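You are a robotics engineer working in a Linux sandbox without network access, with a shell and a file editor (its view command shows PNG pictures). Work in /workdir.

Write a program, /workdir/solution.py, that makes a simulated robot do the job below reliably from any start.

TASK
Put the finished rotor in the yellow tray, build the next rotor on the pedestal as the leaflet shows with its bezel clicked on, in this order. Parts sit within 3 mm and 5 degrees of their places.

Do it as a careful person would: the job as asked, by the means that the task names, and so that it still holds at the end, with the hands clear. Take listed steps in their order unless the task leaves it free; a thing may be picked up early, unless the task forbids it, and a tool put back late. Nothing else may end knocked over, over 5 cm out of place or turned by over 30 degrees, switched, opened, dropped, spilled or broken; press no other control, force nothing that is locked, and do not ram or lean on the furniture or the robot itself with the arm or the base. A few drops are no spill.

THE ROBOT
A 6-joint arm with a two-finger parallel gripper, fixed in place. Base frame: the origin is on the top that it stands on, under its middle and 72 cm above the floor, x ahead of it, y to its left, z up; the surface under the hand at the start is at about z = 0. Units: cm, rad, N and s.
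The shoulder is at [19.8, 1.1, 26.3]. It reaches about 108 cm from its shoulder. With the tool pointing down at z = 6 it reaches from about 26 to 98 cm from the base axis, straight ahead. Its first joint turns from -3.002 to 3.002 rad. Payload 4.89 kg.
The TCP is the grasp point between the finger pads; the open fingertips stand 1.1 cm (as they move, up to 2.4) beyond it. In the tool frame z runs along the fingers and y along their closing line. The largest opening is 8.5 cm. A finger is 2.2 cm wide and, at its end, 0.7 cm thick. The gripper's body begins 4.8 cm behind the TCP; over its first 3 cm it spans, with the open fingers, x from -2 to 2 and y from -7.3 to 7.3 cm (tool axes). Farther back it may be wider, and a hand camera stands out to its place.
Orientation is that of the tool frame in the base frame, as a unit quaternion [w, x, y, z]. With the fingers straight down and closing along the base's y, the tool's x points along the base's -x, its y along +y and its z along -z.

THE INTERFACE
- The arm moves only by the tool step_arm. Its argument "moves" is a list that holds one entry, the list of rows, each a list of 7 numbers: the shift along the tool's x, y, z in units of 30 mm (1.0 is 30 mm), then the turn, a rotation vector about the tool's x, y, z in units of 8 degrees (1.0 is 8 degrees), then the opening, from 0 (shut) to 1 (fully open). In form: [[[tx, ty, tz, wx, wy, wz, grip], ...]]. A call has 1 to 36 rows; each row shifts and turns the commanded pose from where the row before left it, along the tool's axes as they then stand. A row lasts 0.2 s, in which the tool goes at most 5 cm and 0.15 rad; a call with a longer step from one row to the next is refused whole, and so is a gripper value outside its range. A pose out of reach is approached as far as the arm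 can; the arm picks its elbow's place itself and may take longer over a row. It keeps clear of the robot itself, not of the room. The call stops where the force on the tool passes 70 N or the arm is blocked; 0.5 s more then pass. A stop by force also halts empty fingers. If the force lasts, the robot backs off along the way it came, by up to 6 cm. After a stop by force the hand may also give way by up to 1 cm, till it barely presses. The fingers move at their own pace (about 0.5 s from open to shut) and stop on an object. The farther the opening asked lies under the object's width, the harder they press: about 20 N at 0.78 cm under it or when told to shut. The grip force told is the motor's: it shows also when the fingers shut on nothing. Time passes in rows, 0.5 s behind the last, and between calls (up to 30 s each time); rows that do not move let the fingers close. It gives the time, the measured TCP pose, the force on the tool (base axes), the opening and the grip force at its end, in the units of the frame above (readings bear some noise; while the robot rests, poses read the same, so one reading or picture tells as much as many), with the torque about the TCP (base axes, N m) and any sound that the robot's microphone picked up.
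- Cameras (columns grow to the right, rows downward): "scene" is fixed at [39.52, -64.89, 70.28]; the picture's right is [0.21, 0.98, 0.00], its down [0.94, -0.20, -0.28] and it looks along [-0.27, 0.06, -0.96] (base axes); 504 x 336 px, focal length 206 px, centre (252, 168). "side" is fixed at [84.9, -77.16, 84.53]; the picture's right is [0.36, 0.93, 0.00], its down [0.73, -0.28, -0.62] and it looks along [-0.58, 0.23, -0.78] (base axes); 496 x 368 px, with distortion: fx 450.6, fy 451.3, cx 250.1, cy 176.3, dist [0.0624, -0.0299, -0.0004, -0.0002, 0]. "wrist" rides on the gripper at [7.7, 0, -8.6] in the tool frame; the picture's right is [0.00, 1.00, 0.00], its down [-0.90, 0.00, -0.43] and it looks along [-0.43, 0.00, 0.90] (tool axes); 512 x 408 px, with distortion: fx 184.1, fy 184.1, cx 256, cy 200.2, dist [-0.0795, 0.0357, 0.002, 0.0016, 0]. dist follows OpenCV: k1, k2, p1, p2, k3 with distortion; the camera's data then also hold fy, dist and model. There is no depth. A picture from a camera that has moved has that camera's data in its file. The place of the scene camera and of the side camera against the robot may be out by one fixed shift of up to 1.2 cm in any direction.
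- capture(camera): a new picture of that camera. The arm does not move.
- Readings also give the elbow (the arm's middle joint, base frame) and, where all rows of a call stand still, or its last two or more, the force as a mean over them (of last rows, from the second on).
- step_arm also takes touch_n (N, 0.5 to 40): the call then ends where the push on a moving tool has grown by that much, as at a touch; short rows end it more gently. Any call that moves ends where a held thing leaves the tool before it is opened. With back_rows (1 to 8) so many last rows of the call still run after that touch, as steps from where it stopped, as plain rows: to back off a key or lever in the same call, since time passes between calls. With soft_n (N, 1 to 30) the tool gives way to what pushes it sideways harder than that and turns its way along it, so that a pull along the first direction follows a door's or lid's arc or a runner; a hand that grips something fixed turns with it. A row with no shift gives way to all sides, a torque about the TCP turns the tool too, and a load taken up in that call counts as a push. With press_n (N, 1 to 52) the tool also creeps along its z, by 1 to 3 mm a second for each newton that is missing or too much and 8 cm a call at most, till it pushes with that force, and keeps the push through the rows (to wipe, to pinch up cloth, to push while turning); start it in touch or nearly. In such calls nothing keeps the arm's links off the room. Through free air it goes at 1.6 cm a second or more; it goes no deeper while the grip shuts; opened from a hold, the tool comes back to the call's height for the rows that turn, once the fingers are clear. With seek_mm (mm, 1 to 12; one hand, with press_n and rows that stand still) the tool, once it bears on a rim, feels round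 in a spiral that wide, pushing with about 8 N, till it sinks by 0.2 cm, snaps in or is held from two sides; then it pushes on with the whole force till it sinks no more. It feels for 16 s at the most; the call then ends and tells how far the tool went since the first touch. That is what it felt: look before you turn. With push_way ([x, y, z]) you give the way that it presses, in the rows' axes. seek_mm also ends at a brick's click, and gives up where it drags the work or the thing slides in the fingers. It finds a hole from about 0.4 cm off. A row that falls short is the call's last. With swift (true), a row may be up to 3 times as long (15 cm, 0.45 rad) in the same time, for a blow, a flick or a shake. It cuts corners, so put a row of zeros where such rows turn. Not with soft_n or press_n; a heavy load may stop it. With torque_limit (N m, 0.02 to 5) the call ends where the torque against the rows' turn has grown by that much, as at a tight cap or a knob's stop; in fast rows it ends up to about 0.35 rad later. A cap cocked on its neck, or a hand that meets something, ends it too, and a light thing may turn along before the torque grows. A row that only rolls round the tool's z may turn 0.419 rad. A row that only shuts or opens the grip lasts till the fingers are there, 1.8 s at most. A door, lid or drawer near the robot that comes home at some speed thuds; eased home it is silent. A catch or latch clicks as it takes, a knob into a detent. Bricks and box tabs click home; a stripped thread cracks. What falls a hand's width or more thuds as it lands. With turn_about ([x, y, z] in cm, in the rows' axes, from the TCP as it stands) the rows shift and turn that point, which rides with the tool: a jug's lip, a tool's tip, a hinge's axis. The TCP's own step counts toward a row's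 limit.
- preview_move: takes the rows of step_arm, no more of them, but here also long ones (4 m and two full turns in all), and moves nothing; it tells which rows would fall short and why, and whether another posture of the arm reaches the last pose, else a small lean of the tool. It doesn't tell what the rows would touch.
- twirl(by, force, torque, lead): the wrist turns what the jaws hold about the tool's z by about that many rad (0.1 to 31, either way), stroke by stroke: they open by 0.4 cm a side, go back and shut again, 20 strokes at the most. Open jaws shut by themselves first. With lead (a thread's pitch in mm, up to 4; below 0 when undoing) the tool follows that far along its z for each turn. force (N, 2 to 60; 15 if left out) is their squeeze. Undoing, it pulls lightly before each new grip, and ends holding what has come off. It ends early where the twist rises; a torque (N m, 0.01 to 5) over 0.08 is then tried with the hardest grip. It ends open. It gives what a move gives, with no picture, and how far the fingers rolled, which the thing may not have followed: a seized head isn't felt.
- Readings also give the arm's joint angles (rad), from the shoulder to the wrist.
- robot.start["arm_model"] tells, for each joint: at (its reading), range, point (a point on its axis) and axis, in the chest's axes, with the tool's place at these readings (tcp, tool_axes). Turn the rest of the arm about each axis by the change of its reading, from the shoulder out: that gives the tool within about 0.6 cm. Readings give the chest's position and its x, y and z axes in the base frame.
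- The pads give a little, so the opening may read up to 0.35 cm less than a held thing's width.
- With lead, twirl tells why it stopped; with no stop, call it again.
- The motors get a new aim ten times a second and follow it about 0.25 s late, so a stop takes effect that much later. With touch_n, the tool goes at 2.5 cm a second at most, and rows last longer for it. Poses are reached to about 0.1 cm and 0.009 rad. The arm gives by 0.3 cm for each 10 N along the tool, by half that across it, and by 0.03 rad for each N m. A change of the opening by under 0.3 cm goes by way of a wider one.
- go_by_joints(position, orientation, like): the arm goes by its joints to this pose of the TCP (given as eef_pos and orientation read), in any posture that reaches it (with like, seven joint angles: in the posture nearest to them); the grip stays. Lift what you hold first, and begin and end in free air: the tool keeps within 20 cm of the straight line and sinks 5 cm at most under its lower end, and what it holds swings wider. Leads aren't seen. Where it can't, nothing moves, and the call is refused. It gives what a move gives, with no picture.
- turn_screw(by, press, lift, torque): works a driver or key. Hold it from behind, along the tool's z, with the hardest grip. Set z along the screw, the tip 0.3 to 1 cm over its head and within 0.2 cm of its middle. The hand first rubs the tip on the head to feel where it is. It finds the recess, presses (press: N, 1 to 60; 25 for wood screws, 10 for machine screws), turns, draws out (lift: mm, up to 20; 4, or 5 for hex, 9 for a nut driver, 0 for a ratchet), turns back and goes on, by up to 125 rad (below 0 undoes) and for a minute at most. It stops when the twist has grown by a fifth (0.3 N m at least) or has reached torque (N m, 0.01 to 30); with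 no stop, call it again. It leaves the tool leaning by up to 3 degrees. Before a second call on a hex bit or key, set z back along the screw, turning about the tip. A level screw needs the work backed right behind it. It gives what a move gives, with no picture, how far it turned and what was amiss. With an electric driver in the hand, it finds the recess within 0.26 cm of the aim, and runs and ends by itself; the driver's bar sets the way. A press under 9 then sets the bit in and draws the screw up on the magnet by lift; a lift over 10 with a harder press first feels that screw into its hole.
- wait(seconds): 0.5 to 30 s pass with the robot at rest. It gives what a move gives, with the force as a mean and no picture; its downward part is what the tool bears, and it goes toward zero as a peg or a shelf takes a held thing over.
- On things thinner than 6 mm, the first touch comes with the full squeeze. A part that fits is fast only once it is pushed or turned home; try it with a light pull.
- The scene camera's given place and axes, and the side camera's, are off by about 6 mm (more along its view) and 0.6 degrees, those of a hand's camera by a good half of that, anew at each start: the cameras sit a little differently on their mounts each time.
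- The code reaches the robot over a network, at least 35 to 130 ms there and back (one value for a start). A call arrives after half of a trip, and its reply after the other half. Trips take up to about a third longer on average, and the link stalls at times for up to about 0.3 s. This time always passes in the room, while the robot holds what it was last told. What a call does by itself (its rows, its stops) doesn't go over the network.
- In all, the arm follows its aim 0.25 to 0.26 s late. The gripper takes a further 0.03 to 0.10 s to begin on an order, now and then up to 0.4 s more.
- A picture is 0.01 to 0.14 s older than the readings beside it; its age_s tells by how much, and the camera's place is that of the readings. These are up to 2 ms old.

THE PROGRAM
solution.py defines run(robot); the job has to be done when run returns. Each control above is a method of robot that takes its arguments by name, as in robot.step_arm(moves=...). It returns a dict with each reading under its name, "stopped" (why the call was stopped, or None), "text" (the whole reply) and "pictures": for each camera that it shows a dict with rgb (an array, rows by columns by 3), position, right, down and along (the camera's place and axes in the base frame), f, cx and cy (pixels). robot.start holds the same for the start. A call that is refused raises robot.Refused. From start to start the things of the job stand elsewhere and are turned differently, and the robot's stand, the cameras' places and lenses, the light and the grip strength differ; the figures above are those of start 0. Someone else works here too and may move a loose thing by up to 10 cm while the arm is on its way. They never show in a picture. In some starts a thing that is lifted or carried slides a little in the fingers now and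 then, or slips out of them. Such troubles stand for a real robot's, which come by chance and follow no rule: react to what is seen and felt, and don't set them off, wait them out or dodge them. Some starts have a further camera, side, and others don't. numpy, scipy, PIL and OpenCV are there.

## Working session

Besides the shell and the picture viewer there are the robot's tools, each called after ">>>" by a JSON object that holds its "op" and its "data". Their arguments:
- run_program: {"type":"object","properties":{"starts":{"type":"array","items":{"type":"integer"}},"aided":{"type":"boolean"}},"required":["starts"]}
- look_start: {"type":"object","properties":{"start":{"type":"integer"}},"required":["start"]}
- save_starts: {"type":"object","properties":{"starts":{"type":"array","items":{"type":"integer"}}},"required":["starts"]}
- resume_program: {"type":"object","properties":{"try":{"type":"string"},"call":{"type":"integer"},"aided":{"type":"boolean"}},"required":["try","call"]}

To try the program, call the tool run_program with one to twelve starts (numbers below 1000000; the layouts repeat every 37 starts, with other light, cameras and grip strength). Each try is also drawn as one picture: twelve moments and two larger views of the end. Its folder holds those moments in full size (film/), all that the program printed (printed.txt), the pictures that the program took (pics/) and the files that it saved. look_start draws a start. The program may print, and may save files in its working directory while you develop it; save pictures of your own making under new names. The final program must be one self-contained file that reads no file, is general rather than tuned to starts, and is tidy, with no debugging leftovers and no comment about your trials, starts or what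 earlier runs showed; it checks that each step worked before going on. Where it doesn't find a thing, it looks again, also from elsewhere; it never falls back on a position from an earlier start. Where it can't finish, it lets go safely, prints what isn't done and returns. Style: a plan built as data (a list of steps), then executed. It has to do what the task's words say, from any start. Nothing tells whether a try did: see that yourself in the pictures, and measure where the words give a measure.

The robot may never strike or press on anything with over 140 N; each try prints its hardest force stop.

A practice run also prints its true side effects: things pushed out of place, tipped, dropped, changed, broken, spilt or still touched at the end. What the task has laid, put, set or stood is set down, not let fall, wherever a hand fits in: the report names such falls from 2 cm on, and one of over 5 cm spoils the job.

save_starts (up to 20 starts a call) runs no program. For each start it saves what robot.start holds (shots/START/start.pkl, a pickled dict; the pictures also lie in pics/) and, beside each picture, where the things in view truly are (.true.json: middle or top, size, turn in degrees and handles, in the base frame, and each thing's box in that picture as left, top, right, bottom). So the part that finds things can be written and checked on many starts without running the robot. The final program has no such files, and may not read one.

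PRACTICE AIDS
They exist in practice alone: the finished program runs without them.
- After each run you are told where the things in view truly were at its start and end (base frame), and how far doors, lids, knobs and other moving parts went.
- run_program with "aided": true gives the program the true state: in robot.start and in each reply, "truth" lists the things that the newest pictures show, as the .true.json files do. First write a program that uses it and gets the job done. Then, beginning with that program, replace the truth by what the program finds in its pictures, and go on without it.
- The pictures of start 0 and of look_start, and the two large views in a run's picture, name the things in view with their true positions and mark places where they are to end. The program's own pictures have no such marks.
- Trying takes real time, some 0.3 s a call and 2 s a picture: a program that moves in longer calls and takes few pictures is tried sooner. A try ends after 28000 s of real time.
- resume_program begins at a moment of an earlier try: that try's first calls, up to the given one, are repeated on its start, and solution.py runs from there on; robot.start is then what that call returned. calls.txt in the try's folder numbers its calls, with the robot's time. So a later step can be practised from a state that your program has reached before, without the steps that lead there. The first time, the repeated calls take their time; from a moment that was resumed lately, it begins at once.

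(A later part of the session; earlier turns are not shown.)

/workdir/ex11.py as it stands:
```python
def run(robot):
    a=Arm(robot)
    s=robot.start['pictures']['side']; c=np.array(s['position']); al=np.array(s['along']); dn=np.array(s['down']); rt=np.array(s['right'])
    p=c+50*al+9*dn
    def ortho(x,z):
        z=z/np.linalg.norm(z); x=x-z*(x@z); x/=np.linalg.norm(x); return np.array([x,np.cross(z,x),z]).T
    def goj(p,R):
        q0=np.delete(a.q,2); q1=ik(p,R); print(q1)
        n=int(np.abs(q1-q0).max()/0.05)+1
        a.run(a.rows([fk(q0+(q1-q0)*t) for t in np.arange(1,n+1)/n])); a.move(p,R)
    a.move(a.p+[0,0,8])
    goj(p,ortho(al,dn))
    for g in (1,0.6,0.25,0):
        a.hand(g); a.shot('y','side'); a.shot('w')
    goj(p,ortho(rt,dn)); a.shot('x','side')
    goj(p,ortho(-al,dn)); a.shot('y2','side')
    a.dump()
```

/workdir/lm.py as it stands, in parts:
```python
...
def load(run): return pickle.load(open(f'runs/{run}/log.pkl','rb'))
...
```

View /workdir/tmp/m.png

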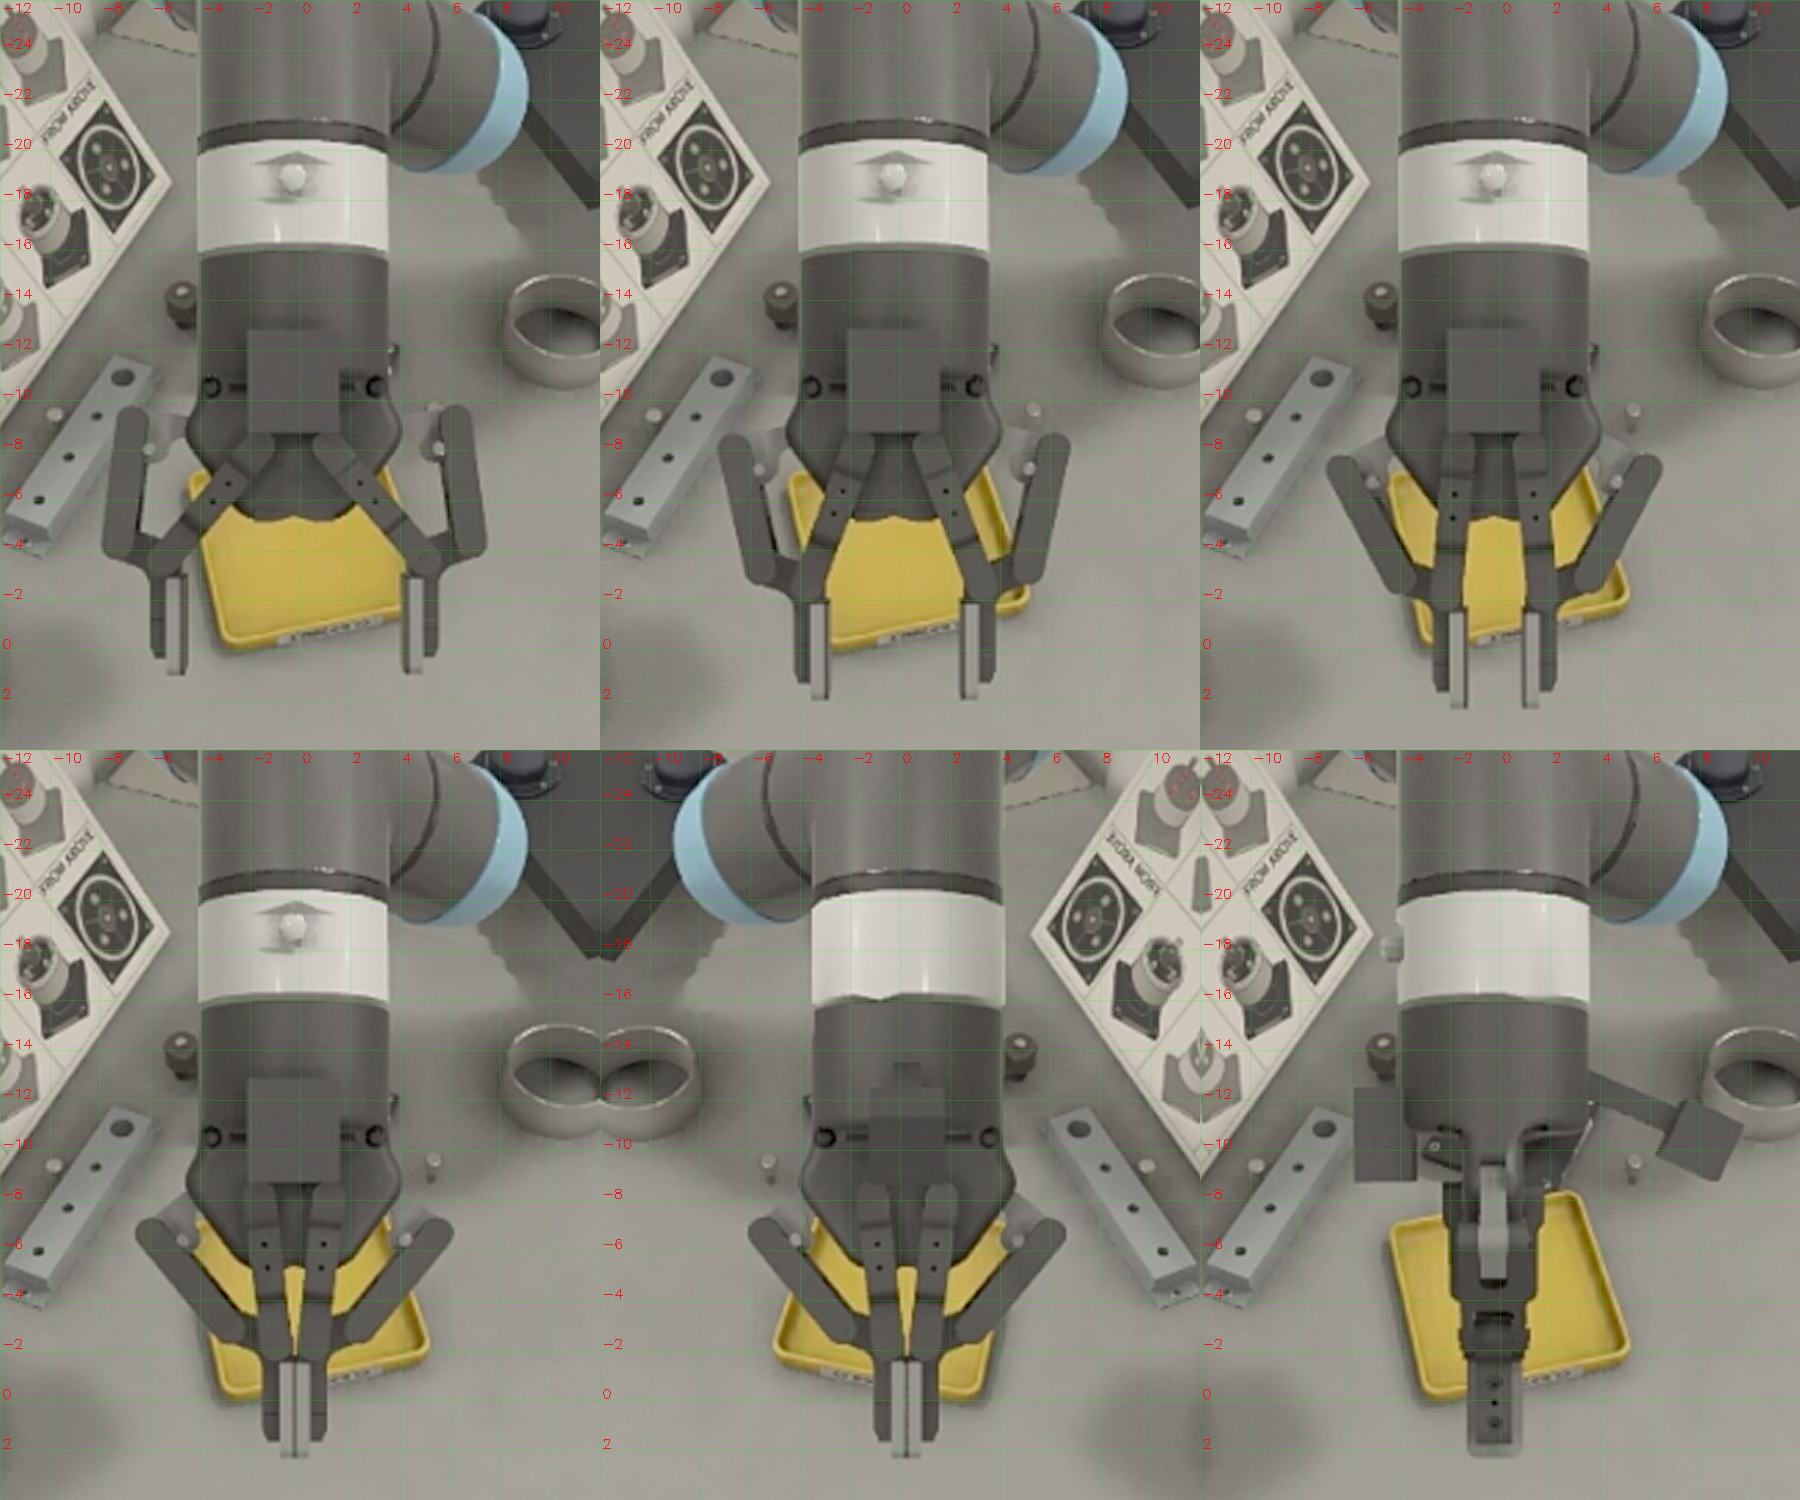

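```bash
mkdir -p /workdir/src && cd /workdir/src && cat > a_geometry.py <<'E'
"""Put the finished rotor in the yellow tray and build the next one on the pedestal.

Every thing is described by a few solids. The same solids give the edges that are sought in
the wrist camera's pictures, tell what hides what, and are the obstacles for grasps and
paths. Lengths are in cm, angles in rad unless said otherwise; a pose is a 4 x 4 matrix.
"""
from collections import namedtuple
from itertools import product

import cv2
import numpy as np
from scipy.optimize import least_squares
from scipy.spatial.transform import Rotation


class Trouble(Exception):
    """An attempt did not work."""


# ------------------------------------------------------------------------------ geometry

DEG = np.pi / 180
UP = np.array([0.0, 0.0, 1.0])
norm = np.linalg.norm


def pose(position=(0, 0, 0), axes=np.eye(3)):
    T = np.eye(4)
    T[:3, :3], T[:3, 3] = axes, position
    return T


def shift(x=0.0, y=0.0, z=0.0):
    return pose((x, y, z))


def turn(x=0.0, y=0.0, z=0.0):
    return pose(axes=cv2.Rodrigues(np.array([x, y, z], float))[0])


def inverse(T):
    return pose(-T[:3, 3] @ T[:3, :3], T[:3, :3].T)


def apply(T, points):
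    return np.asarray(points, float) @ T[:3, :3].T + T[:3, 3]


def turn_between(A, B):
    """The rotation vector that takes pose A to pose B, in A's axes."""
    return Rotation.from_matrix(A[:3, :3].T @ B[:3, :3]).as_rotvec()


def yaw_of(T):
    return np.arctan2(T[1, 0], T[0, 0])


def tilt_of(T):
    return np.arccos(np.clip(T[2, 2], -1, 1))


def wrap(angle, period=2 * np.pi):
    return (angle + period / 2) % period - period / 2


def polar(radius, angle):
    return np.array([radius * np.cos(angle), radius * np.sin(angle), 0 * angle]).T


def grid(xs, ys, zs=(0.0,)):
    return np.stack(np.meshgrid(xs, ys, zs, indexing="ij"), -1).reshape(-1, 3).astype(float)


def span(half, step):
    return np.arange(-round(half / step), round(half / step) + 1) * step


def signed_distance(beyond):
    """The distance to a solid, from how far a point lies beyond its faces along each axis."""
    return norm(np.maximum(beyond, 0), axis=1) + np.minimum(beyond.max(axis=1), 0)


SKIN = 0.04  # a sight line may graze a solid this deep


class Tube:
    """A cylinder along z, hollow if it has a bore. Only its top's edges show if `top_only`."""

    def __init__(self, radius, low, high, bore=0.0, at=(0, 0, 0), top_only=False):
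        self.radius, self.low, self.high, self.bore = radius, low, high, bore
        self.at, self.top_only = np.array(at, float), top_only

    def placed(self, T):
        return Tube(self.radius, self.low, self.high, self.bore, apply(T, self.at), self.top_only)

    def corners(self):
        ring = self.at + polar(self.radius, np.arange(24) * 15 * DEG)
        return np.vstack([ring + self.low * UP, ring + self.high * UP])

    def distance(self, points):
        p = points - self.at
        r = np.hypot(p[:, 0], p[:, 1])
        radial = np.maximum(r - self.radius, self.bore - r if self.bore else -np.inf)
        return signed_distance(np.c_[radial, np.maximum(self.low - p[:, 2], p[:, 2] - self.high)])

    def hides(self, points, eye):
        p, d = points - self.at, eye - points + 1e-9
        ends = (np.array([[self.low + SKIN], [self.high - SKIN]]) - p[:, 2]) / d[:, 2]
        first, last = np.clip(np.sort(ends, axis=0), 0, 1)
        p, d = p[:, :2], d[:, :2]
        nearest = np.clip(-(p * d).sum(1) / (d * d).sum(1), first, last)
        r = norm(p + np.stack([first, last, nearest])[..., None] * d, axis=2)
        return (first < last) & (r[2] < self.radius - SKIN) & (r.max(0) > self.bore + SKIN)

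    def edges(self, eye, spacing):
        """Points on the rims and on the two outlines of the wall, each with its tangent."""
        found = []
        for r, z in product((self.radius, self.bore), (self.high, self.low)):
            if r and (z == self.high or not self.top_only):
                a = np.linspace(0, 2 * np.pi, max(10, int(6.3 * r / spacing)), endpoint=False)
                found.append(np.c_[polar(r, a) + z * UP, polar(1, a + np.pi / 2)])
        x, y, _ = eye - self.at
        count = int((self.high - self.low) / spacing)
        if np.hypot(x, y) > 1.2 * self.radius and count and not self.top_only:
            zs = np.linspace(self.low, self.high, count + 2)[1:-1, None]
            for side in (-1, 1):
                a = np.arctan2(y, x) + side * np.arccos(self.radius / np.hypot(x, y))
                found.append(np.c_[polar(self.radius, a) + zs * UP, np.tile(UP, (count, 1))])
        return np.vstack(found) + np.r_[self.at, 0, 0, 0]


class Box:
    def __init__(self, low, high, frame=np.eye(4)):
        self.low, self.high, self.frame = np.minimum(low, high), np.maximum(low, high), frame
        self.inward = inverse(frame)

    def placed(self, T):
        return Box(self.low, self.high, T @ self.frame)

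    def corners(self):
        return apply(self.frame, grid(*np.c_[self.low, self.high]))

    def distance(self, points):
        p = apply(self.inward, points)
        return signed_distance(np.maximum(self.low - p, p - self.high))

    def hides(self, points, eye):
        p = apply(self.inward, points)
        ends = (np.array([[self.low + SKIN], [self.high - SKIN]]) - p) / (
            apply(self.inward, eye) - p + 1e-9)
        return np.maximum(ends.min(0).max(1), 0) < np.minimum(ends.max(0).min(1), 1)

    def edges(self, eye, spacing):
        found = []
        for axis in range(3):
            count = int((self.high[axis] - self.low[axis]) / spacing)
            ranges = list(np.c_[self.low, self.high])
            ranges[axis] = np.linspace(*ranges[axis], count + 2)[1:-1]
            points = apply(self.frame, grid(*ranges))
            found.append(np.c_[points, np.tile(self.frame[:3, axis], (len(points), 1))])
        return np.vstack(found)


class Shape:
    """Solids that make up a thing. `filler` takes up room but shows no edges worth seeking."""

    def __init__(self, solids, filler=(), period=0.0):
        self.shown, self.filler = list(solids), list(filler)
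        self.solids = self.shown + self.filler
        self.period = period  # it looks the same after this turn about z; 0 if it is round
        self.corners = np.vstack([solid.corners() for solid in self.solids])
        self.centre = (self.corners.min(0) + self.corners.max(0)) / 2
        self.size = norm(self.corners - self.centre, axis=1).max()

    def distance(self, points):
        return np.min([solid.distance(points) for solid in self.solids], axis=0)

    def hides(self, points, eye):
        return np.any([solid.hides(points, eye) for solid in self.solids], axis=0)

    def edges(self, eye, spacing):
        found = np.vstack([solid.edges(eye, spacing) for solid in self.shown])
        return found[~self.hides(found[:, :3], eye)]

    def resting(self, tilt, azimuth):
        """The pose in which it touches z = 0, with its middle over the origin."""
        T = turn(z=azimuth) @ turn(y=tilt) @ shift(*-self.centre)
        return shift(z=-apply(T, self.corners)[:, 2].min()) @ T


class Thing:
    def __init__(self, shape, T):
        self.shape, self.T = shape, T

    @property
    def middle(self):
        return apply(self.T, self.shape.centre)

    def distance(self, points, within=8.0):
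        """Each point's distance from the thing, cut off at `within`."""
        found = np.full(len(points), within)
        near = norm(points - self.middle, axis=1) < self.shape.size + within
        if near.any():
            local = apply(inverse(self.T), points[near])
            found[near] = np.minimum(self.shape.distance(local), within)
        return found

    def hides(self, points, eye):
        inward = inverse(self.T)
        return self.shape.hides(apply(inward, points), apply(inward, eye))


def around(solid, count, first=0.0):
    return [solid.placed(turn(z=first + 2 * np.pi * k / count)) for k in range(count)]


def assembly(*members, period=0.0):
    """One shape from (shape, pose) pairs."""
    return Shape([solid.placed(T) for shape, T in members for solid in shape.shown],
                 [solid.placed(T) for shape, T in members for solid in shape.filler], period)


E
cat > b_shapes.py <<'E'
# -------------------------------------------------------------------------------- things
# The bench frame has its origin under the pedestal's middle, x toward the leaflet and z up.

THIRD = 120 * DEG
STUD_CIRCLE = 2.87

SLEEVE = Shape([Tube(5.0, 0, 4.2, bore=4.7)])
CARRIER = Shape(
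    [Tube(5.0, 3.5, 4.1, bore=4.2), Tube(4.65, 0, 3.5), Tube(1.55, 3.0, 4.8, 1.0, top_only=True)][::2]
    + around(Tube(0.8, 0.5, 3.0, 0.45, (STUD_CIRCLE, 0, 0), top_only=True), 3)
    + [Tube(4.65, 0, 0.5), Tube(4.65, 0, 3.5, bore=4.2)][:1],
    [Tube(4.65, 0, 3.5, bore=4.2), Tube(1.55, 0, 3.0, 1.0)], THIRD)
STUD = Shape([Tube(0.4, 0, 1.6), Tube(0.7, 1.6, 3.0)])
HUB = Shape([Tube(0.9, 0, 2.0), Tube(1.7, 2.0, 4.0), Tube(0.45, 4.0, 4.3, top_only=True)])
BEZEL = Shape([Tube(5.35, 0, 1.05, bore=5.05), Tube(5.05, 0.75, 1.05, bore=4.6)]
              + around(Box((4.65, -0.9, 1.05), (5.0, 0.9, 2.7)), 3), period=THIRD)

SLEEVE_SEAT = shift(z=5.6)
CARRIER_SEAT = shift(z=6.3)
STUD_SEATS = [turn(z=k * THIRD) @ shift(STUD_CIRCLE, 0, 7.6) for k in range(3)]
HUB_SEAT = shift(z=9.1)
BEZEL_SEAT = turn(z=-90 * DEG) @ shift(z=9.65)

ROTOR = assembly((SLEEVE, SLEEVE_SEAT), (CARRIER, CARRIER_SEAT), (HUB, HUB_SEAT),
                 (BEZEL, BEZEL_SEAT), *[(STUD, seat) for seat in STUD_SEATS], period=THIRD)
PEDESTAL = Shape(
    [Box((-6, -6, 0), (6, 6, 1.25)), Tube(5.2, 4.8, 5.6), Tube(4.68, 5.6, 6.3)]
    + around(Tube(0.5, 1.2, 1.36, 0.25, (5.115, 5.115, 0), top_only=True), 4)
    + around(Tube(0.5, 6.2, 6.32, 0.25, (2.51, 2.51, 0), top_only=True), 4),
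    [Tube(3.4, 1.2, 4.8)], 90 * DEG)
TRAY = Shape(around(Box((7.6, -8, 0), (8, 8, 2)), 4), [Box((-8, -8, 0), (8, 8, 0.4))], 90 * DEG)
RACK = Shape([Box((-2, -9.5, 0), (2, 9.5, 2.6))], period=np.pi)
LEAN = turn(y=27 * DEG)
LEAFLET = Shape([Box((0, -21, 0), (0.3, 21, 29.7), LEAN)], period=2 * np.pi)


E
cat > c_vision.py <<'E'
# -------------------------------------------------------------------------------- vision

CAMERA = pose((7.7, 0, -8.6), np.array([[0, 1, 0], [-0.9031, 0, -0.4294], [-0.4294, 0, 0.9031]]).T)


def nudged(T, x):
    """Pose T after a small shift x[:3] and turn x[3:] in its own axes."""
    return T @ shift(*x[:3]) @ turn(*x[3:])


def sample(image, pixels):
    """The image at these (column, row) places; zero outside it."""
    flat = pixels.reshape(-1, pixels.shape[-2], 2).astype(np.float32)
    values = cv2.remap(image, flat, None, cv2.INTER_LINEAR)
    return values.reshape(pixels.shape[:-1] + image.shape[2:])


class View:
    """An undistorted picture with its camera.

    `mount` holds the camera's error of place; all wrist views share one such array.
    `hand` is what of the gripper and its load is in the way.
    """

    def __init__(self, picture, mount=np.zeros(6), hand=()):
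        u, _, vt = np.linalg.svd(np.array([picture[k] for k in ("right", "down", "along")]).T)
        self.given, self.mount, self.hand = pose(picture["position"], u @ vt), mount, list(hand)
        self.focal = np.array([picture["f"], picture.get("fy", picture["f"])])
        self.centre = np.array([picture["cx"], picture["cy"]])
        K = np.vstack([np.c_[np.diag(self.focal), self.centre], UP])
        rgb = np.ascontiguousarray(picture["rgb"])
        maps = cv2.initUndistortRectifyMap(K, np.array(picture.get("dist", [0] * 5), float), None,
                                           K, rgb.shape[1::-1], cv2.CV_32FC1)
        self.rgb = cv2.remap(rgb, *maps, cv2.INTER_CUBIC, borderMode=cv2.BORDER_REPLICATE)
        light = cv2.GaussianBlur(np.log(self.rgb.astype(np.float32) + 25), (0, 0), 0.6)
        gx, gy = cv2.Scharr(light, -1, 1, 0) / 32, cv2.Scharr(light, -1, 0, 1) / 32
        self.slopes = np.dstack([(a * b).mean(2) for a, b in ((gx, gx), (gx, gy), (gy, gy))])
        self.grain = 4 * np.median(self.slopes[..., 0] + self.slopes[..., 2]) + 0.015 ** 2

    @property
    def T(self):
        return nudged(self.given, self.mount)

    def pixels(self, local):
        return local[..., :2] / np.maximum(local[..., 2:], 0.5) * self.focal + self.centre

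    def project(self, points):
        return self.pixels(apply(inverse(self.T), points))

    def ground(self, pixels, height):
        """Where the sight lines through these pixels come down to this height."""
        rays = np.c_[(pixels - self.centre) / self.focal, np.ones(len(pixels))] @ self.T[:3, :3].T
        return self.T[:3, 3] + rays * (height - self.T[2, 3]) / np.minimum(rays[:, 2:], -0.05)

    def outline(self, shape, T, gap, others=()):
        """The thing's edge points that show, about `gap` pixels apart, with their normals."""
        eye = self.T[:3, 3]
        spacing = gap * norm(apply(T, shape.centre) - eye) / self.focal[0]
        edges = shape.edges(apply(inverse(T), eye), spacing)
        for other in others:
            edges = edges[~other.hides(apply(T, edges[:, :3]), eye)]
        ends = self.project(apply(T, [edges[:, :3], edges[:, :3] + 0.01 * edges[:, 3:]]))
        along = ends[1] - ends[0]
        return edges[:, :3], along[:, ::-1] * (1, -1) / (norm(along, axis=1, keepdims=True) + 1e-9)

    def directions(self, blur=0.0, claimed=()):
        """Per pixel the edge's doubled direction and whether the pixel is free to be used."""
        free = np.ones(self.rgb.shape[:2], np.uint8)
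        for thing in [*self.hand, *claimed]:
            for solid in thing.shape.solids:
                hull = cv2.convexHull(self.project(apply(thing.T, solid.corners())).astype(np.int32))
                cv2.fillConvexPoly(free, hull, 0)
        free = cv2.erode(free, np.ones((3, 3), np.uint8)).astype(np.float32)
        xx, xy, yy = np.moveaxis(self.slopes, 2, 0)
        field = np.dstack([xx - yy, 2 * xy]) * (free / (xx + yy + self.grain))[..., None]
        return np.dstack([cv2.GaussianBlur(field, (0, 0), blur) if blur else field, free])


def agreement(field, pixels, normals):
    """How well edges at these pixels run along the picture's, and how many could be seen."""
    values = sample(field, pixels)
    x, y = normals.T
    return (values[..., 0] * (x * x - y * y) + values[..., 1] * 2 * x * y).mean(-1), \
        values[..., 2].mean(-1)


def scan(shape, views, attitudes, places, blur=0.0, claimed=(), others=(), tile=6.0):
    """The score, 0 to 1, of the shape at each attitude (rows) shifted to each place (columns)."""
    tiles = np.unique((places - places.min(0)) // tile, axis=0, return_inverse=True)[1].ravel()
    agreed, seen = np.zeros((2, len(attitudes), len(places)))
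    for view in views:
        field, inward = view.directions(blur, claimed), inverse(view.T)
        for members in (np.flatnonzero(tiles == k) for k in range(tiles.max() + 1)):
            middle = places[members].mean(0)
            offsets = ((places[members] - middle) @ inward[:3, :3].T)[:, None].astype(np.float32)
            for row, attitude in enumerate(attitudes):
                T = shift(*middle) @ attitude
                local = apply(inward @ T, shape.centre)
                if norm(local[:2]) > 1.8 * local[2] + shape.size:
                    continue
                points, normals = view.outline(shape, T, 1.5 + 0.5 * shape.size, others)
                if len(points):
                    pixels = view.pixels(apply(inward @ T, points).astype(np.float32) + offsets)
                    weight = min(1.0, 30 / norm(local)) ** 2
                    score, share = agreement(field, pixels, normals)
                    agreed[row, members] += weight * score
                    seen[row, members] += weight * share
    return agreed / (seen + 0.3)


def best_pose(shape, views, attitudes, places, **options):
    scores = scan(shape, views, attitudes, places, **options)
    row, column = np.unravel_index(scores.argmax(), scores.shape)
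    return shift(*places[column]) @ attitudes[row]


def score(shape, views, T, others=()):
    return scan(shape, views, [T], np.zeros((1, 3)), others=others)[0, 0]


def match_edges(view, shape, T, reach, others):
    """Edge points of the shape, their normals, the picture's edge near each, and its weight."""
    points, normals = view.outline(shape, T, 2.0, [*view.hand, *others])
    if not len(points):
        return points, normals, normals, np.zeros(0)
    pixels = view.project(apply(T, points))
    steps = span(2 * reach + 0.5, 0.25)
    xx, xy, yy = np.moveaxis(
        sample(view.slopes, pixels[:, None] + steps[:, None] * normals[:, None]), 2, 0)
    x, y = normals.T[..., None]
    across = np.maximum(xx * x * x + 2 * xy * x * y + yy * y * y, 0)
    sure = np.maximum(2 * across - xx - yy, 0) / (xx + yy + view.grain)
    peak = (across >= np.roll(across, 1, 1)) & (across > np.roll(across, -1, 1))
    peak[:, [0, -1]] = False
    merit = peak * sure * np.exp(-0.5 * (steps / reach) ** 2)
    rows, best = np.arange(len(points)), merit.argmax(1)
    near = np.clip(best[:, None] + np.arange(-4, 5), 0, len(steps) - 1)
    mass = np.maximum(across[rows[:, None], near] - 0.6 * across[rows, best, None], 0) + 1e-12
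    offset = (mass * steps[near]).sum(1) / mass.sum(1)
    return points, normals, pixels + offset[:, None] * normals, merit[rows, best]


def adjust(views, matches, T, slack, mount_slack=None):
    """The pose that best explains the matched edges; also trims the camera's mount if asked.

    `slack` tells how far each of the pose's six numbers is expected to be off.
    """
    mount = views[0].mount

    def misfit(x):
        camera = mount if mount_slack is None else mount + x[6:] * mount_slack
        thing = nudged(T, x[:6] * slack)
        errors = [x]
        for view, (points, normals, pixels, weights) in zip(views, matches):
            seen = view.pixels(apply(inverse(nudged(view.given, camera)) @ thing, points))
            errors.append(((seen - pixels) * normals).sum(1) * np.sqrt(weights))
        return np.concatenate(errors)

    x = least_squares(misfit, np.zeros(6 if mount_slack is None else 12), loss="soft_l1",
                      f_scale=0.5, max_nfev=12).x
    if mount_slack is not None:
        mount += x[6:] * mount_slack
    return nudged(T, x[:6] * slack)


def fit(shape, views, T, slack, others=(), mount_slack=None, reaches=(2.0, 1.3, 0.9, 0.7)):
    """Refine a pose that is right to within a few pixels."""
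    for reach in reaches:
        matches = [match_edges(view, shape, T, reach, others) for view in views]
        T = adjust(views, matches, T, np.array(slack), mount_slack)
    return T


E
cat > d_arm.py <<'E'
# --------------------------------------------------------------------------------- robot

SHOULDER = np.array([6.0, 0.0, 26.3])
UPPER_ARM, FOREARM, SIDE, WRIST, HAND = 42.5, 39.2, 13.4, 10.0, 24.2
# Within these joint angles the arm has its elbow up and stays off its own post.
LOWEST = np.array([-1.86, -1.0, 0.22, -0.4, 0.5, -3.0])
HIGHEST = np.array([2.7, 1.9, 2.65, 3.9, 2.64, 3.0])
FULL_OPENING = 8.52
DOWN = pose(axes=np.diag([-1.0, 1.0, -1.0]))
ROBOT_BASE = Thing(Shape([Box((-17, -22, 0), (17, 15, 11)), Tube(11, 0, 36, at=(6, 0, 0))]), pose())


def joints_for(T):
    """The joint angles that bring the tool to this pose, or None."""
    x, y, z = T[:3, :3].T
    centre = T[:3, 3] - HAND * z - SHOULDER
    if norm(centre[:2]) < SIDE + 12:
        return None
    q1 = np.arctan2(centre[1], centre[0]) - np.arcsin(SIDE / norm(centre[:2]))
    ahead, left = polar(1, q1), polar(1, q1 + np.pi / 2)
    link = np.cross(z, left)
    link /= norm(link) + 1e-9
    out, up = (centre - WRIST * link) @ ahead, (centre - WRIST * link)[2]
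    bend = (out ** 2 + up ** 2 - UPPER_ARM ** 2 - FOREARM ** 2) / (2 * UPPER_ARM * FOREARM)
    q3 = np.arccos(np.clip(bend, -1, 1))
    q2 = np.arctan2(out, up) - np.arctan2(FOREARM * np.sin(q3), UPPER_ARM + FOREARM * bend)
    q = np.array([q1, q2, q3, q2 + q3 - np.arctan2(-link[2], link @ ahead),
                  np.arccos(np.clip(z @ left, -1, 1)), np.arctan2(y @ link, -x @ link)])
    return q if np.all((LOWEST < q) & (q < HIGHEST)) else None


def posture(q):
    """The tool's pose at these joint angles, and points along the arm from the elbow on."""
    ahead, left = polar(1, q[0]), polar(1, q[0] + np.pi / 2)
    upper, fore, link = (np.sin(a) * ahead + np.cos(a) * UP
                         for a in (q[1], q[1] + q[2], q[1] + q[2] - q[3] + np.pi / 2))
    z = np.cos(q[4]) * left + np.sin(q[4]) * np.cross(left, link)
    x = -np.cos(q[5]) * link - np.sin(q[5]) * np.cross(z, link)
    chain = np.cumsum([SHOULDER + UPPER_ARM * upper, FOREARM * fore, SIDE * left, WRIST * link], 0)
    points = np.vstack([np.linspace(a, b, n) for a, b, n in zip(chain, chain[1:], (8, 3, 3))])
    return pose(chain[-1] + HAND * z, np.array([x, np.cross(z, x), z]).T), points


def fingertip(opening):
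    """How far the fingertips stand beyond the TCP."""
    return np.interp(opening, [0, 0.8, 2.1, 3.8, 6.0, 8.5], [2.37, 2.41, 2.41, 2.27, 1.87, 1.08])


def hand_balls(opening):
    """Balls (x, y, z, radius) in the tool frame that cover the hand."""
    inside, tip = opening / 2, fingertip(opening)
    finger = [(np.linspace(-1.1, 1.1, 5), inside + np.array([0, 0.35, 0.7]), [tip], 0),
              ([-1.1, 0, 1.1], [inside, inside + 0.7], tip - np.array([0.7, 1.5, 2.5, 3.6]), 0),
              ([-0.75, 0, 0.75], [inside + 1.35], tip - np.array([0.65, 1.5, 2.5, 3.6]), 0),
              ([-0.6, 0.6], [inside + 0.9, inside + 2.4], [tip - 5.0], 0.9),
              ([0], [inside / 2 + 4.5], [tip / 2 - 6.2], 1.2), ([0], [6.2], [-7.0, -8.8], 1.2),
              ([0], [0, 2.2], [-7.0], 2.1), ([0], [0.5], [-11, -14, -17, -20], 4.0),
              ([8.2], [0], [-10.5], 2.3), ([-4.3], [0], [-10.5], 2.4)]
    half = np.vstack([np.c_[grid(xs, ys, zs), np.full(len(xs) * len(ys) * len(zs), radius)]
                      for xs, ys, zs, radius in finger])
    return np.vstack([half, half * (1, -1, 1, 1)])


def hand_shape(opening):
    """What of the gripper stands in the wrist camera's view."""
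    inside, tip = opening / 2, fingertip(opening)
    return Shape([Box((-1.2, side * (inside - 0.08), -6), (1.2, side * (inside + 1.45), tip + 0.1))
                  for side in (-1, 1)] + [Box((-9, -30, -9), (1.9, 30, tip - 4.0))])


def gaps(balls, tools, things, within=8.0):
    """For each tool pose, the least distance from the balls to the things."""
    points = np.vstack([apply(T, balls[:, :3]) for T in tools])
    found = np.min([thing.distance(points, within) for thing in things], axis=0)
    return (found.reshape(len(tools), -1) - balls[:, 3]).min(1)


class Arm:
    """Moves the tool and takes the wrist camera's pictures."""

    ROW_SHIFT, ROW_TURN = 3.0, 8 * DEG

    def __init__(self, robot):
        self.robot = robot
        self.mount = np.zeros(6)
        self.load = None  # the held thing, posed in the tool frame
        self.note(robot.start)
        self.grip = min(1.0, self.opening / FULL_OPENING)

    def note(self, reply):
        w, *xyz = reply["orientation"]
        self.T = pose(reply["eef_pos"], Rotation.from_quat([*xyz, w]).as_matrix())
        self.q = np.delete(reply["joint angles"], 2)
        self.opening, self.reply = reply["opening"], reply

    def rows(self, poses, step, twist):
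        """Rows for straight moves through these poses."""
        rows, now = [], self.T
        for goal in poses:
            way, spin = goal[:3, 3] - now[:3, 3], turn_between(now, goal)
            count = int(max(norm(way) / step, norm(spin) / twist)) + 1
            for k in range(count):
                axes = (now @ turn(*spin * k / count))[:3, :3]
                rows.append([*way @ axes / count / self.ROW_SHIFT, *spin / count / self.ROW_TURN,
                             self.grip])
            now = goal
        return np.array(rows).tolist()

    def send(self, rows, **options):
        """Run the rows; tell whether they all ran."""
        for first in range(0, len(rows), 36):
            self.note(self.robot.step_arm(moves=[rows[first:first + 36]], **options))
            if self.reply["stopped"] or "out of reach" in self.reply["text"]:
                return False
        return True

    def rest(self, count):
        return [[0.0] * 6 + [float(self.grip)]] * count

    def line(self, *poses, step=2.0, twist=0.12, **options):
        return self.send(self.rows(poses, step, twist), **options)

    def follow(self, path):
        """Go through these joint angles and come to rest."""
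        return self.send(self.rows([posture(q)[0] for q in path], 4.5, 0.145) + self.rest(1))

    def settle(self, goal, within=0.05):
        """Come to a pose nearby as exactly as the arm can."""
        for share in (1.0, 0.7, 0.6, 0.6, 0.5, 0.5):
            error = np.r_[apply(inverse(self.T), goal[:3, 3]), turn_between(self.T, goal)]
            if norm((goal - self.T)[:3, 3] * (1, 1, 0.4)) + 3 * norm(error[3:]) < within + 0.015:
                break
            self.line(nudged(self.T, share * error))

    def set_opening(self, opening):
        self.grip = float(np.clip(opening / FULL_OPENING, 0, 1))
        self.send(self.rest(1))

    def capture(self, with_load=True):
        reply = self.robot.capture(camera="wrist")
        hand = [Thing(hand_shape(self.opening), self.T)]
        if self.load and with_load:
            hand.append(Thing(self.load.shape, self.T @ self.load.T))
        return View(reply["pictures"]["wrist"], self.mount, hand)


def joint_path(*corners):
    """Closely spaced joint angles along the straight lines between these."""
    path = []
    for a, b in zip(corners, corners[1:]):
        A, B = posture(a)[0], posture(b)[0]
        count = int(max(np.abs(b - a).max() / 0.11, norm((B - A)[:3, 3]) / 3.2)) + 1
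        path += list(np.linspace(a, b, count + 1)[1:])
    return path


def raised(T, height):
    """Joint angles with the tool lifted to this height, drawn in as far as reach demands."""
    inward = (SHOULDER - T[:3, 3]) * (1, 1, 0)
    for pull in range(0, 30, 2):
        q = joints_for(shift(*inward / norm(inward) * pull + UP * max(0, height - T[2, 3])) @ T)
        if q is not None:
            return q
    return None


def viewpoint(target, distance, heading, slope):
    """The tool pose whose camera looks at the target, toward `heading` and down by `slope`."""
    T = turn(z=heading) @ turn(y=slope + np.arcsin(0.4294) - np.pi / 2) @ DOWN
    return shift(*target - apply(T @ CAMERA, distance * UP)) @ T


E
```

```text
(no output)
```

```bash
cd /workdir; wc -l src/*; cat src/b_shapes.py; tail -30 src/d_arm.py
```

```text
  222 src/a_geometry.py
   36 src/b_shapes.py
  173 src/c_vision.py
  172 src/d_arm.py
  603 total
# -------------------------------------------------------------------------------- things
# The bench frame has its origin under the pedestal's middle, x toward the leaflet and z up.

THIRD = 120 * DEG
STUD_CIRCLE = 2.87

SLEEVE = Shape([Tube(5.0, 0, 4.2, bore=4.7)])
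CARRIER = Shape(
    [Tube(5.0, 3.5, 4.1, bore=4.2), Tube(4.65, 0, 3.5), Tube(1.55, 3.0, 4.8, 1.0, top_only=True)][::2]
    + around(Tube(0.8, 0.5, 3.0, 0.45, (STUD_CIRCLE, 0, 0), top_only=True), 3)
    + [Tube(4.65, 0, 0.5), Tube(4.65, 0, 3.5, bore=4.2)][:1],
    [Tube(4.65, 0, 3.5, bore=4.2), Tube(1.55, 0, 3.0, 1.0)], THIRD)
STUD = Shape([Tube(0.4, 0, 1.6), Tube(0.7, 1.6, 3.0)])
HUB = Shape([Tube(0.9, 0, 2.0), Tube(1.7, 2.0, 4.0), Tube(0.45, 4.0, 4.3, top_only=True)])
BEZEL = Shape([Tube(5.35, 0, 1.05, bore=5.05), Tube(5.05, 0.75, 1.05, bore=4.6)]
              + around(Box((4.65, -0.9, 1.05), (5.0, 0.9, 2.7)), 3), period=THIRD)

SLEEVE_SEAT = shift(z=5.6)
CARRIER_SEAT = shift(z=6.3)
STUD_SEATS = [turn(z=k * THIRD) @ shift(STUD_CIRCLE, 0, 7.6) for k in range(3)]
HUB_SEAT = shift(z=9.1)
BEZEL_SEAT = turn(z=-90 * DEG) @ shift(z=9.65)

ROTOR = assembly((SLEEVE, SLEEVE_SEAT), (CARRIER, CARRIER_SEAT), (HUB, HUB_SEAT),
                 (BEZEL, BEZEL_SEAT), *[(STUD, seat) for seat in STUD_SEATS], period=THIRD)
PEDESTAL = Shape(
    [Box((-6, -6, 0), (6, 6, 1.25)), Tube(5.2, 4.8, 5.6), Tube(4.68, 5.6, 6.3)]
    + around(Tube(0.5, 1.2, 1.36, 0.25, (5.115, 5.115, 0), top_only=True), 4)
    + around(Tube(0.5, 6.2, 6.32, 0.25, (2.51, 2.51, 0), top_only=True), 4),
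    [Tube(3.4, 1.2, 4.8)], 90 * DEG)
TRAY = Shape(around(Box((7.6, -8, 0), (8, 8, 2)), 4), [Box((-8, -8, 0), (8, 8, 0.4))], 90 * DEG)
RACK = Shape([Box((-2, -9.5, 0), (2, 9.5, 2.6))], period=np.pi)
LEAN = turn(y=27 * DEG)
LEAFLET = Shape([Box((0, -21, 0), (0.3, 21, 29.7), LEAN)], period=2 * np.pi)


            hand.append(Thing(self.load.shape, self.T @ self.load.T))
        return View(reply["pictures"]["wrist"], self.mount, hand)


def joint_path(*corners):
    """Closely spaced joint angles along the straight lines between these."""
    path = []
    for a, b in zip(corners, corners[1:]):
        A, B = posture(a)[0], posture(b)[0]
        count = int(max(np.abs(b - a).max() / 0.11, norm((B - A)[:3, 3]) / 3.2)) + 1
        path += list(np.linspace(a, b, count + 1)[1:])
    return path


def raised(T, height):
    """Joint angles with the tool lifted to this height, drawn in as far as reach demands."""
    inward = (SHOULDER - T[:3, 3]) * (1, 1, 0)
    for pull in range(0, 30, 2):
        q = joints_for(shift(*inward / norm(inward) * pull + UP * max(0, height - T[2, 3])) @ T)
        if q is not None:
            return q
    return None


def viewpoint(target, distance, heading, slope):
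    """The tool pose whose camera looks at the target, toward `heading` and down by `slope`."""
    T = turn(z=heading) @ turn(y=slope + np.arcsin(0.4294) - np.pi / 2) @ DOWN
    return shift(*target - apply(T @ CAMERA, distance * UP)) @ T
```

```bash
cd /workdir; df -h . | tail -1; python - <<'E'
import re
s=open('src/b_shapes.py').read()
a=s.index('CARRIER = Shape('); b=s.index('STUD = Shape')
s=s[:a]+'''CARRIER = Shape(
    [Tube(5.0, 3.5, 4.1, bore=4.2), Tube(4.65, 0, 0.5), Tube(1.55, 0.5, 4.8, 1.0, top_only=True)]
    + around(Tube(0.8, 0.5, 3.0, 0.45, (STUD_CIRCLE, 0, 0), top_only=True), 3),
    [Tube(4.65, 0.4, 3.6, bore=4.2)], THIRD)
'''+s[b:]
open('src/b_shapes.py','w').write(s)
E
cat > src/e_cell.py <<'E'
# ------------------------------------------------------------------------- the work cell

TABLE = Thing(Shape([Box((-200, -200, -50), (200, 200, 0))]), pose())
OVER_PARTS = Thing(TABLE.shape, shift(z=4.8))
OVER_LEAFLET = Thing(TABLE.shape, shift(z=26.5))
# In the leaflet's frame: its slope, on along the next station's leaflet, and the wall behind.
BACKDROP = Shape([Box((0, -90, 0), (12, 21, 29.7), LEAN), Box((18, -150, 0), (60, 150, 150))])
NEXT_STATION = Shape([Box((-12, -90, 0), (25, -38, 11))])
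# From a start with the elbow under the hand, these joint angles lead to the usual posture.
UNFOLDING = [(2.5, -1.45, 1.51, 0.06, 1.57, -1.57), (2.5, -1.2, 1.0, 1.37, 1.57, -1.57),
             (2.5, -1.2, 1.0, 1.37, 2.4, -1.57), (2.5, -0.75, 1.0, 1.82, 2.4, -1.57),
             (2.5, -0.2, 1.0, 2.37, 2.4, -1.57), (2.5, 0.0, 1.0, 2.57, 2.4, -1.57),
             (1.8, 0.0, 1.3, 2.0, 1.57, -1.57), (1.0, 0.0, 1.3, 1.3, 1.57, -1.0)]


class Cell:
    """What is known of the bench, and safe travel over it."""

    def __init__(self, robot):
        self.robot, self.arm = robot, Arm(robot)
        self.bench = None
        self.room = [ROBOT_BASE, OVER_LEAFLET]
        self.things = {}

    def obstacles(self, *but):
        return self.room + [thing for name, thing in self.things.items() if name not in but]

    def clearance(self, path):
        """The gap that the arm, the hand and its load keep in free travel, per posture."""
        balls, load = hand_balls(self.arm.opening), self.arm.load
        if load:
            balls = np.vstack([balls, np.pad(apply(load.T, load.shape.corners), ((0, 0), (0, 1)))])
        tools, links = zip(*map(posture, path))
        things = [OVER_PARTS, *self.obstacles()]
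        arm = np.min([thing.distance(np.vstack(links), 12.0) for thing in things], axis=0) - 5.5
        return np.minimum(gaps(balls, tools, things), arm.reshape(len(path), -1).min(1))

    def route(self, goal):
        """A joint path to the goal that keeps its distance from everything, or None."""
        start = self.arm.q
        ends = [posture(q)[0] for q in (start, goal)]
        end_gaps = self.clearance([start, goal])
        for height in (0, 12, 17, 22, 27, 34, 42):
            vias = [raised(T, height) if T[2, 3] < height - 1 else q
                    for T, q in zip(ends, (start, goal))]
            if any(via is None for via in vias):
                continue
            path = joint_path(start, *vias, goal)
            points = np.array([posture(q)[0][:3, 3] for q in path])
            need = np.min([gap - 0.5 + 0.2 * norm(points - T[:3, 3], axis=1)
                           for gap, T in zip(end_gaps, ends)], axis=0)
            if np.all(self.clearance(path) >= np.minimum(need, 2.5)):
                return path
        return None

    def travel(self, goal):
        """Go to this tool pose; tell whether the tool got there."""
        q = joints_for(goal)
        path = None if q is None else self.route(q)
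        return path is not None and self.arm.follow(path)

    def look(self, target, distance, heading, slope=70 * DEG):
        """A view of the target from about there, as far as the arm and the room allow."""
        changes = product((0, 5, 10, 16), span(180, 20), (0, -10, 10, -20, -30, -40))
        for farther, aside, steeper in sorted(
                changes, key=lambda c: c[0] / 5 + abs(c[1]) / 35 + abs(c[2]) / 14):
            T = viewpoint(target, distance + farther, heading + aside * DEG, slope + steeper * DEG)
            q = joints_for(T)
            if q is not None and self.clearance([q])[0] > 2.5 and self.travel(T):
                return self.arm.capture()
        raise Trouble("no place to look from")

    def rise(self):
        """Bring the arm to its usual posture, with the hand above everything on the bench."""
        arm = self.arm
        if arm.q[1] < LOWEST[1]:
            arm.follow(joint_path(arm.q, *np.array(UNFOLDING[:4])))
            T = posture(UNFOLDING[4])[0]
            arm.note(self.robot.go_by_joints(
                position=T[:3, 3].tolist(),
                orientation=np.roll(Rotation.from_matrix(T[:3, :3]).as_quat(), 1).tolist(),
                like=np.insert(UNFOLDING[4], 2, 0.0).tolist()))
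            arm.follow(joint_path(arm.q, *np.array(UNFOLDING[5:])))
        elif arm.T[2, 3] < 34:
            arm.line(shift(z=34 - arm.T[2, 3]) @ arm.T)


E
cat > src/dev.py <<'E'


# ---- development recorder
import pickle, time
class Recorder:
    def __init__(s, robot):
        s._r = robot; s.start = robot.start; s.Refused = robot.Refused; s.log = []; s.last = robot.start; s.tag = ''; s.calls = 0; s.truth = robot.start.get('truth')
    def __getattr__(s, name):
        f = getattr(s._r, name)
        def call(**k):
            rep = f(**k); s.calls += 1
            if name == 'capture':
                pic = {a: b for a, b in rep['pictures'][k['camera']].items() if a != 'rgb'}
                s.log.append(dict(pic=pic, cam=k['camera'], eef_pos=s.last['eef_pos'], orientation=s.last['orientation'], opening=s.last['opening'], truth=rep.get('truth'), tag=s.tag, call=s.calls))
                s.truth = rep.get('truth')
            elif name != 'preview_move':
                s.last = rep
                st = rep['stopped']
                if (st and 'as much as was asked' not in st) or 'out of reach' in rep['text'] or 'heard' in rep:
                    print('   ! call', s.calls, name, st, rep.get('heard'), 'out of reach' in rep['text'], rep['eef_pos'], rep['joint angles'], rep['opening'])
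            return rep
        return call
    def dump(s): pickle.dump(s.log, open('log.pkl', 'wb'))
E
cat > src/collect.py <<'E'
def run(robot):
    robot = Recorder(robot); cell = Cell(robot); arm = cell.arm
    TT = {}
    def seen(tr):
        for t in tr:
            if 'centre' in t: TT[(t['name'], round(t['centre'][0]/3), round(t['centre'][1]/3))] = t
    seen(robot.start['truth'])
    g = lambda n: [t for t in TT.values() if n in t['name']]
    rot = g('rotor')[0]; B = shift(*rot['centre'][:2]) @ turn(z=(rot['yaw'] + 90) * DEG); by = yaw_of(B)
    cell.rise(); arm.set_opening(0)
    def look(tag, *a):
        robot.tag = tag; t = time.time()
        try: cell.look(*a); seen(robot.truth)
        except Trouble as e: print(tag, e)
        print(tag, arm.T[:3, 3].round(1), arm.q.round(2), round(time.time() - t, 1))
    tray = np.array([*g('tray')[0]['centre'][:2], 0]) if g('tray') else apply(B, (0, 17, 0))
    az = np.arctan2(tray[1], tray[0])
    for d in ((0, 0), (-14, -10), (-14, 10)): look('first', apply(shift(*tray) @ turn(z=az), (*d, 0)), 44, az, 65 * DEG)
    for h, s in ((0, 80), (-80, 55), (80, 55), (170, 60)): look('rotor', apply(B, (0, 0, 10)), 32, az + h * DEG, s * DEG)
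    lf = min(g('leaflet'), key=lambda t: norm(t['centre'][:2] - apply(B, (31, 2, 0))[:2]))
    L = shift(*lf['centre'][:2]) @ turn(z=(lf['yaw'] + 90) * DEG) @ shift(-9.65)
    cell.room = [ROBOT_BASE, Thing(BACKDROP, L), Thing(NEXT_STATION, B)]
    cell.things = dict(p=Thing(PEDESTAL, B), r=Thing(ROTOR, B))
    for h, s in ((90, 80), (0, 50), (100, 48), (-90, 50)): look('ped', apply(B, (0, 0, 7)), 22, by + h * DEG, s * DEG)
    for x, y in ((-6, -20), (14, -20), (14, 2), (-6, 2), (-6, 24), (14, 22), (14, 42), (-6, 42)): look('survey', apply(B, (x, y, 0)), 30, by, 72 * DEG)
    for n in ('bezel', 'stud', 'hub', 'carrier', 'sleeve'):
        for t in g(n):
            c = np.array(t['centre']); a = np.arctan2(c[1], c[0] - 6)
            for h, s in ((-50, 55), (50, 62), (0, 80)): look(n, c, 19, a + h * DEG, s * DEG)
    robot.dump()
E
cat src/a_*.py src/b_*.py src/c_*.py src/d_*.py src/e_*.py src/dev.py src/collect.py > solution.py; python -c "
import solution as S, numpy as np
q=np.array([-0.6,0.3,1.5,1.7,1.4,0.4]); T,p=S.posture(q); print(S.joints_for(T)); print(len(S.hand_balls(2)))"
```

```text
/dev/vda        252G  1.7G   80G   3% /
[-0.6  0.3  1.5  1.7  1.4  0.4]
132
```

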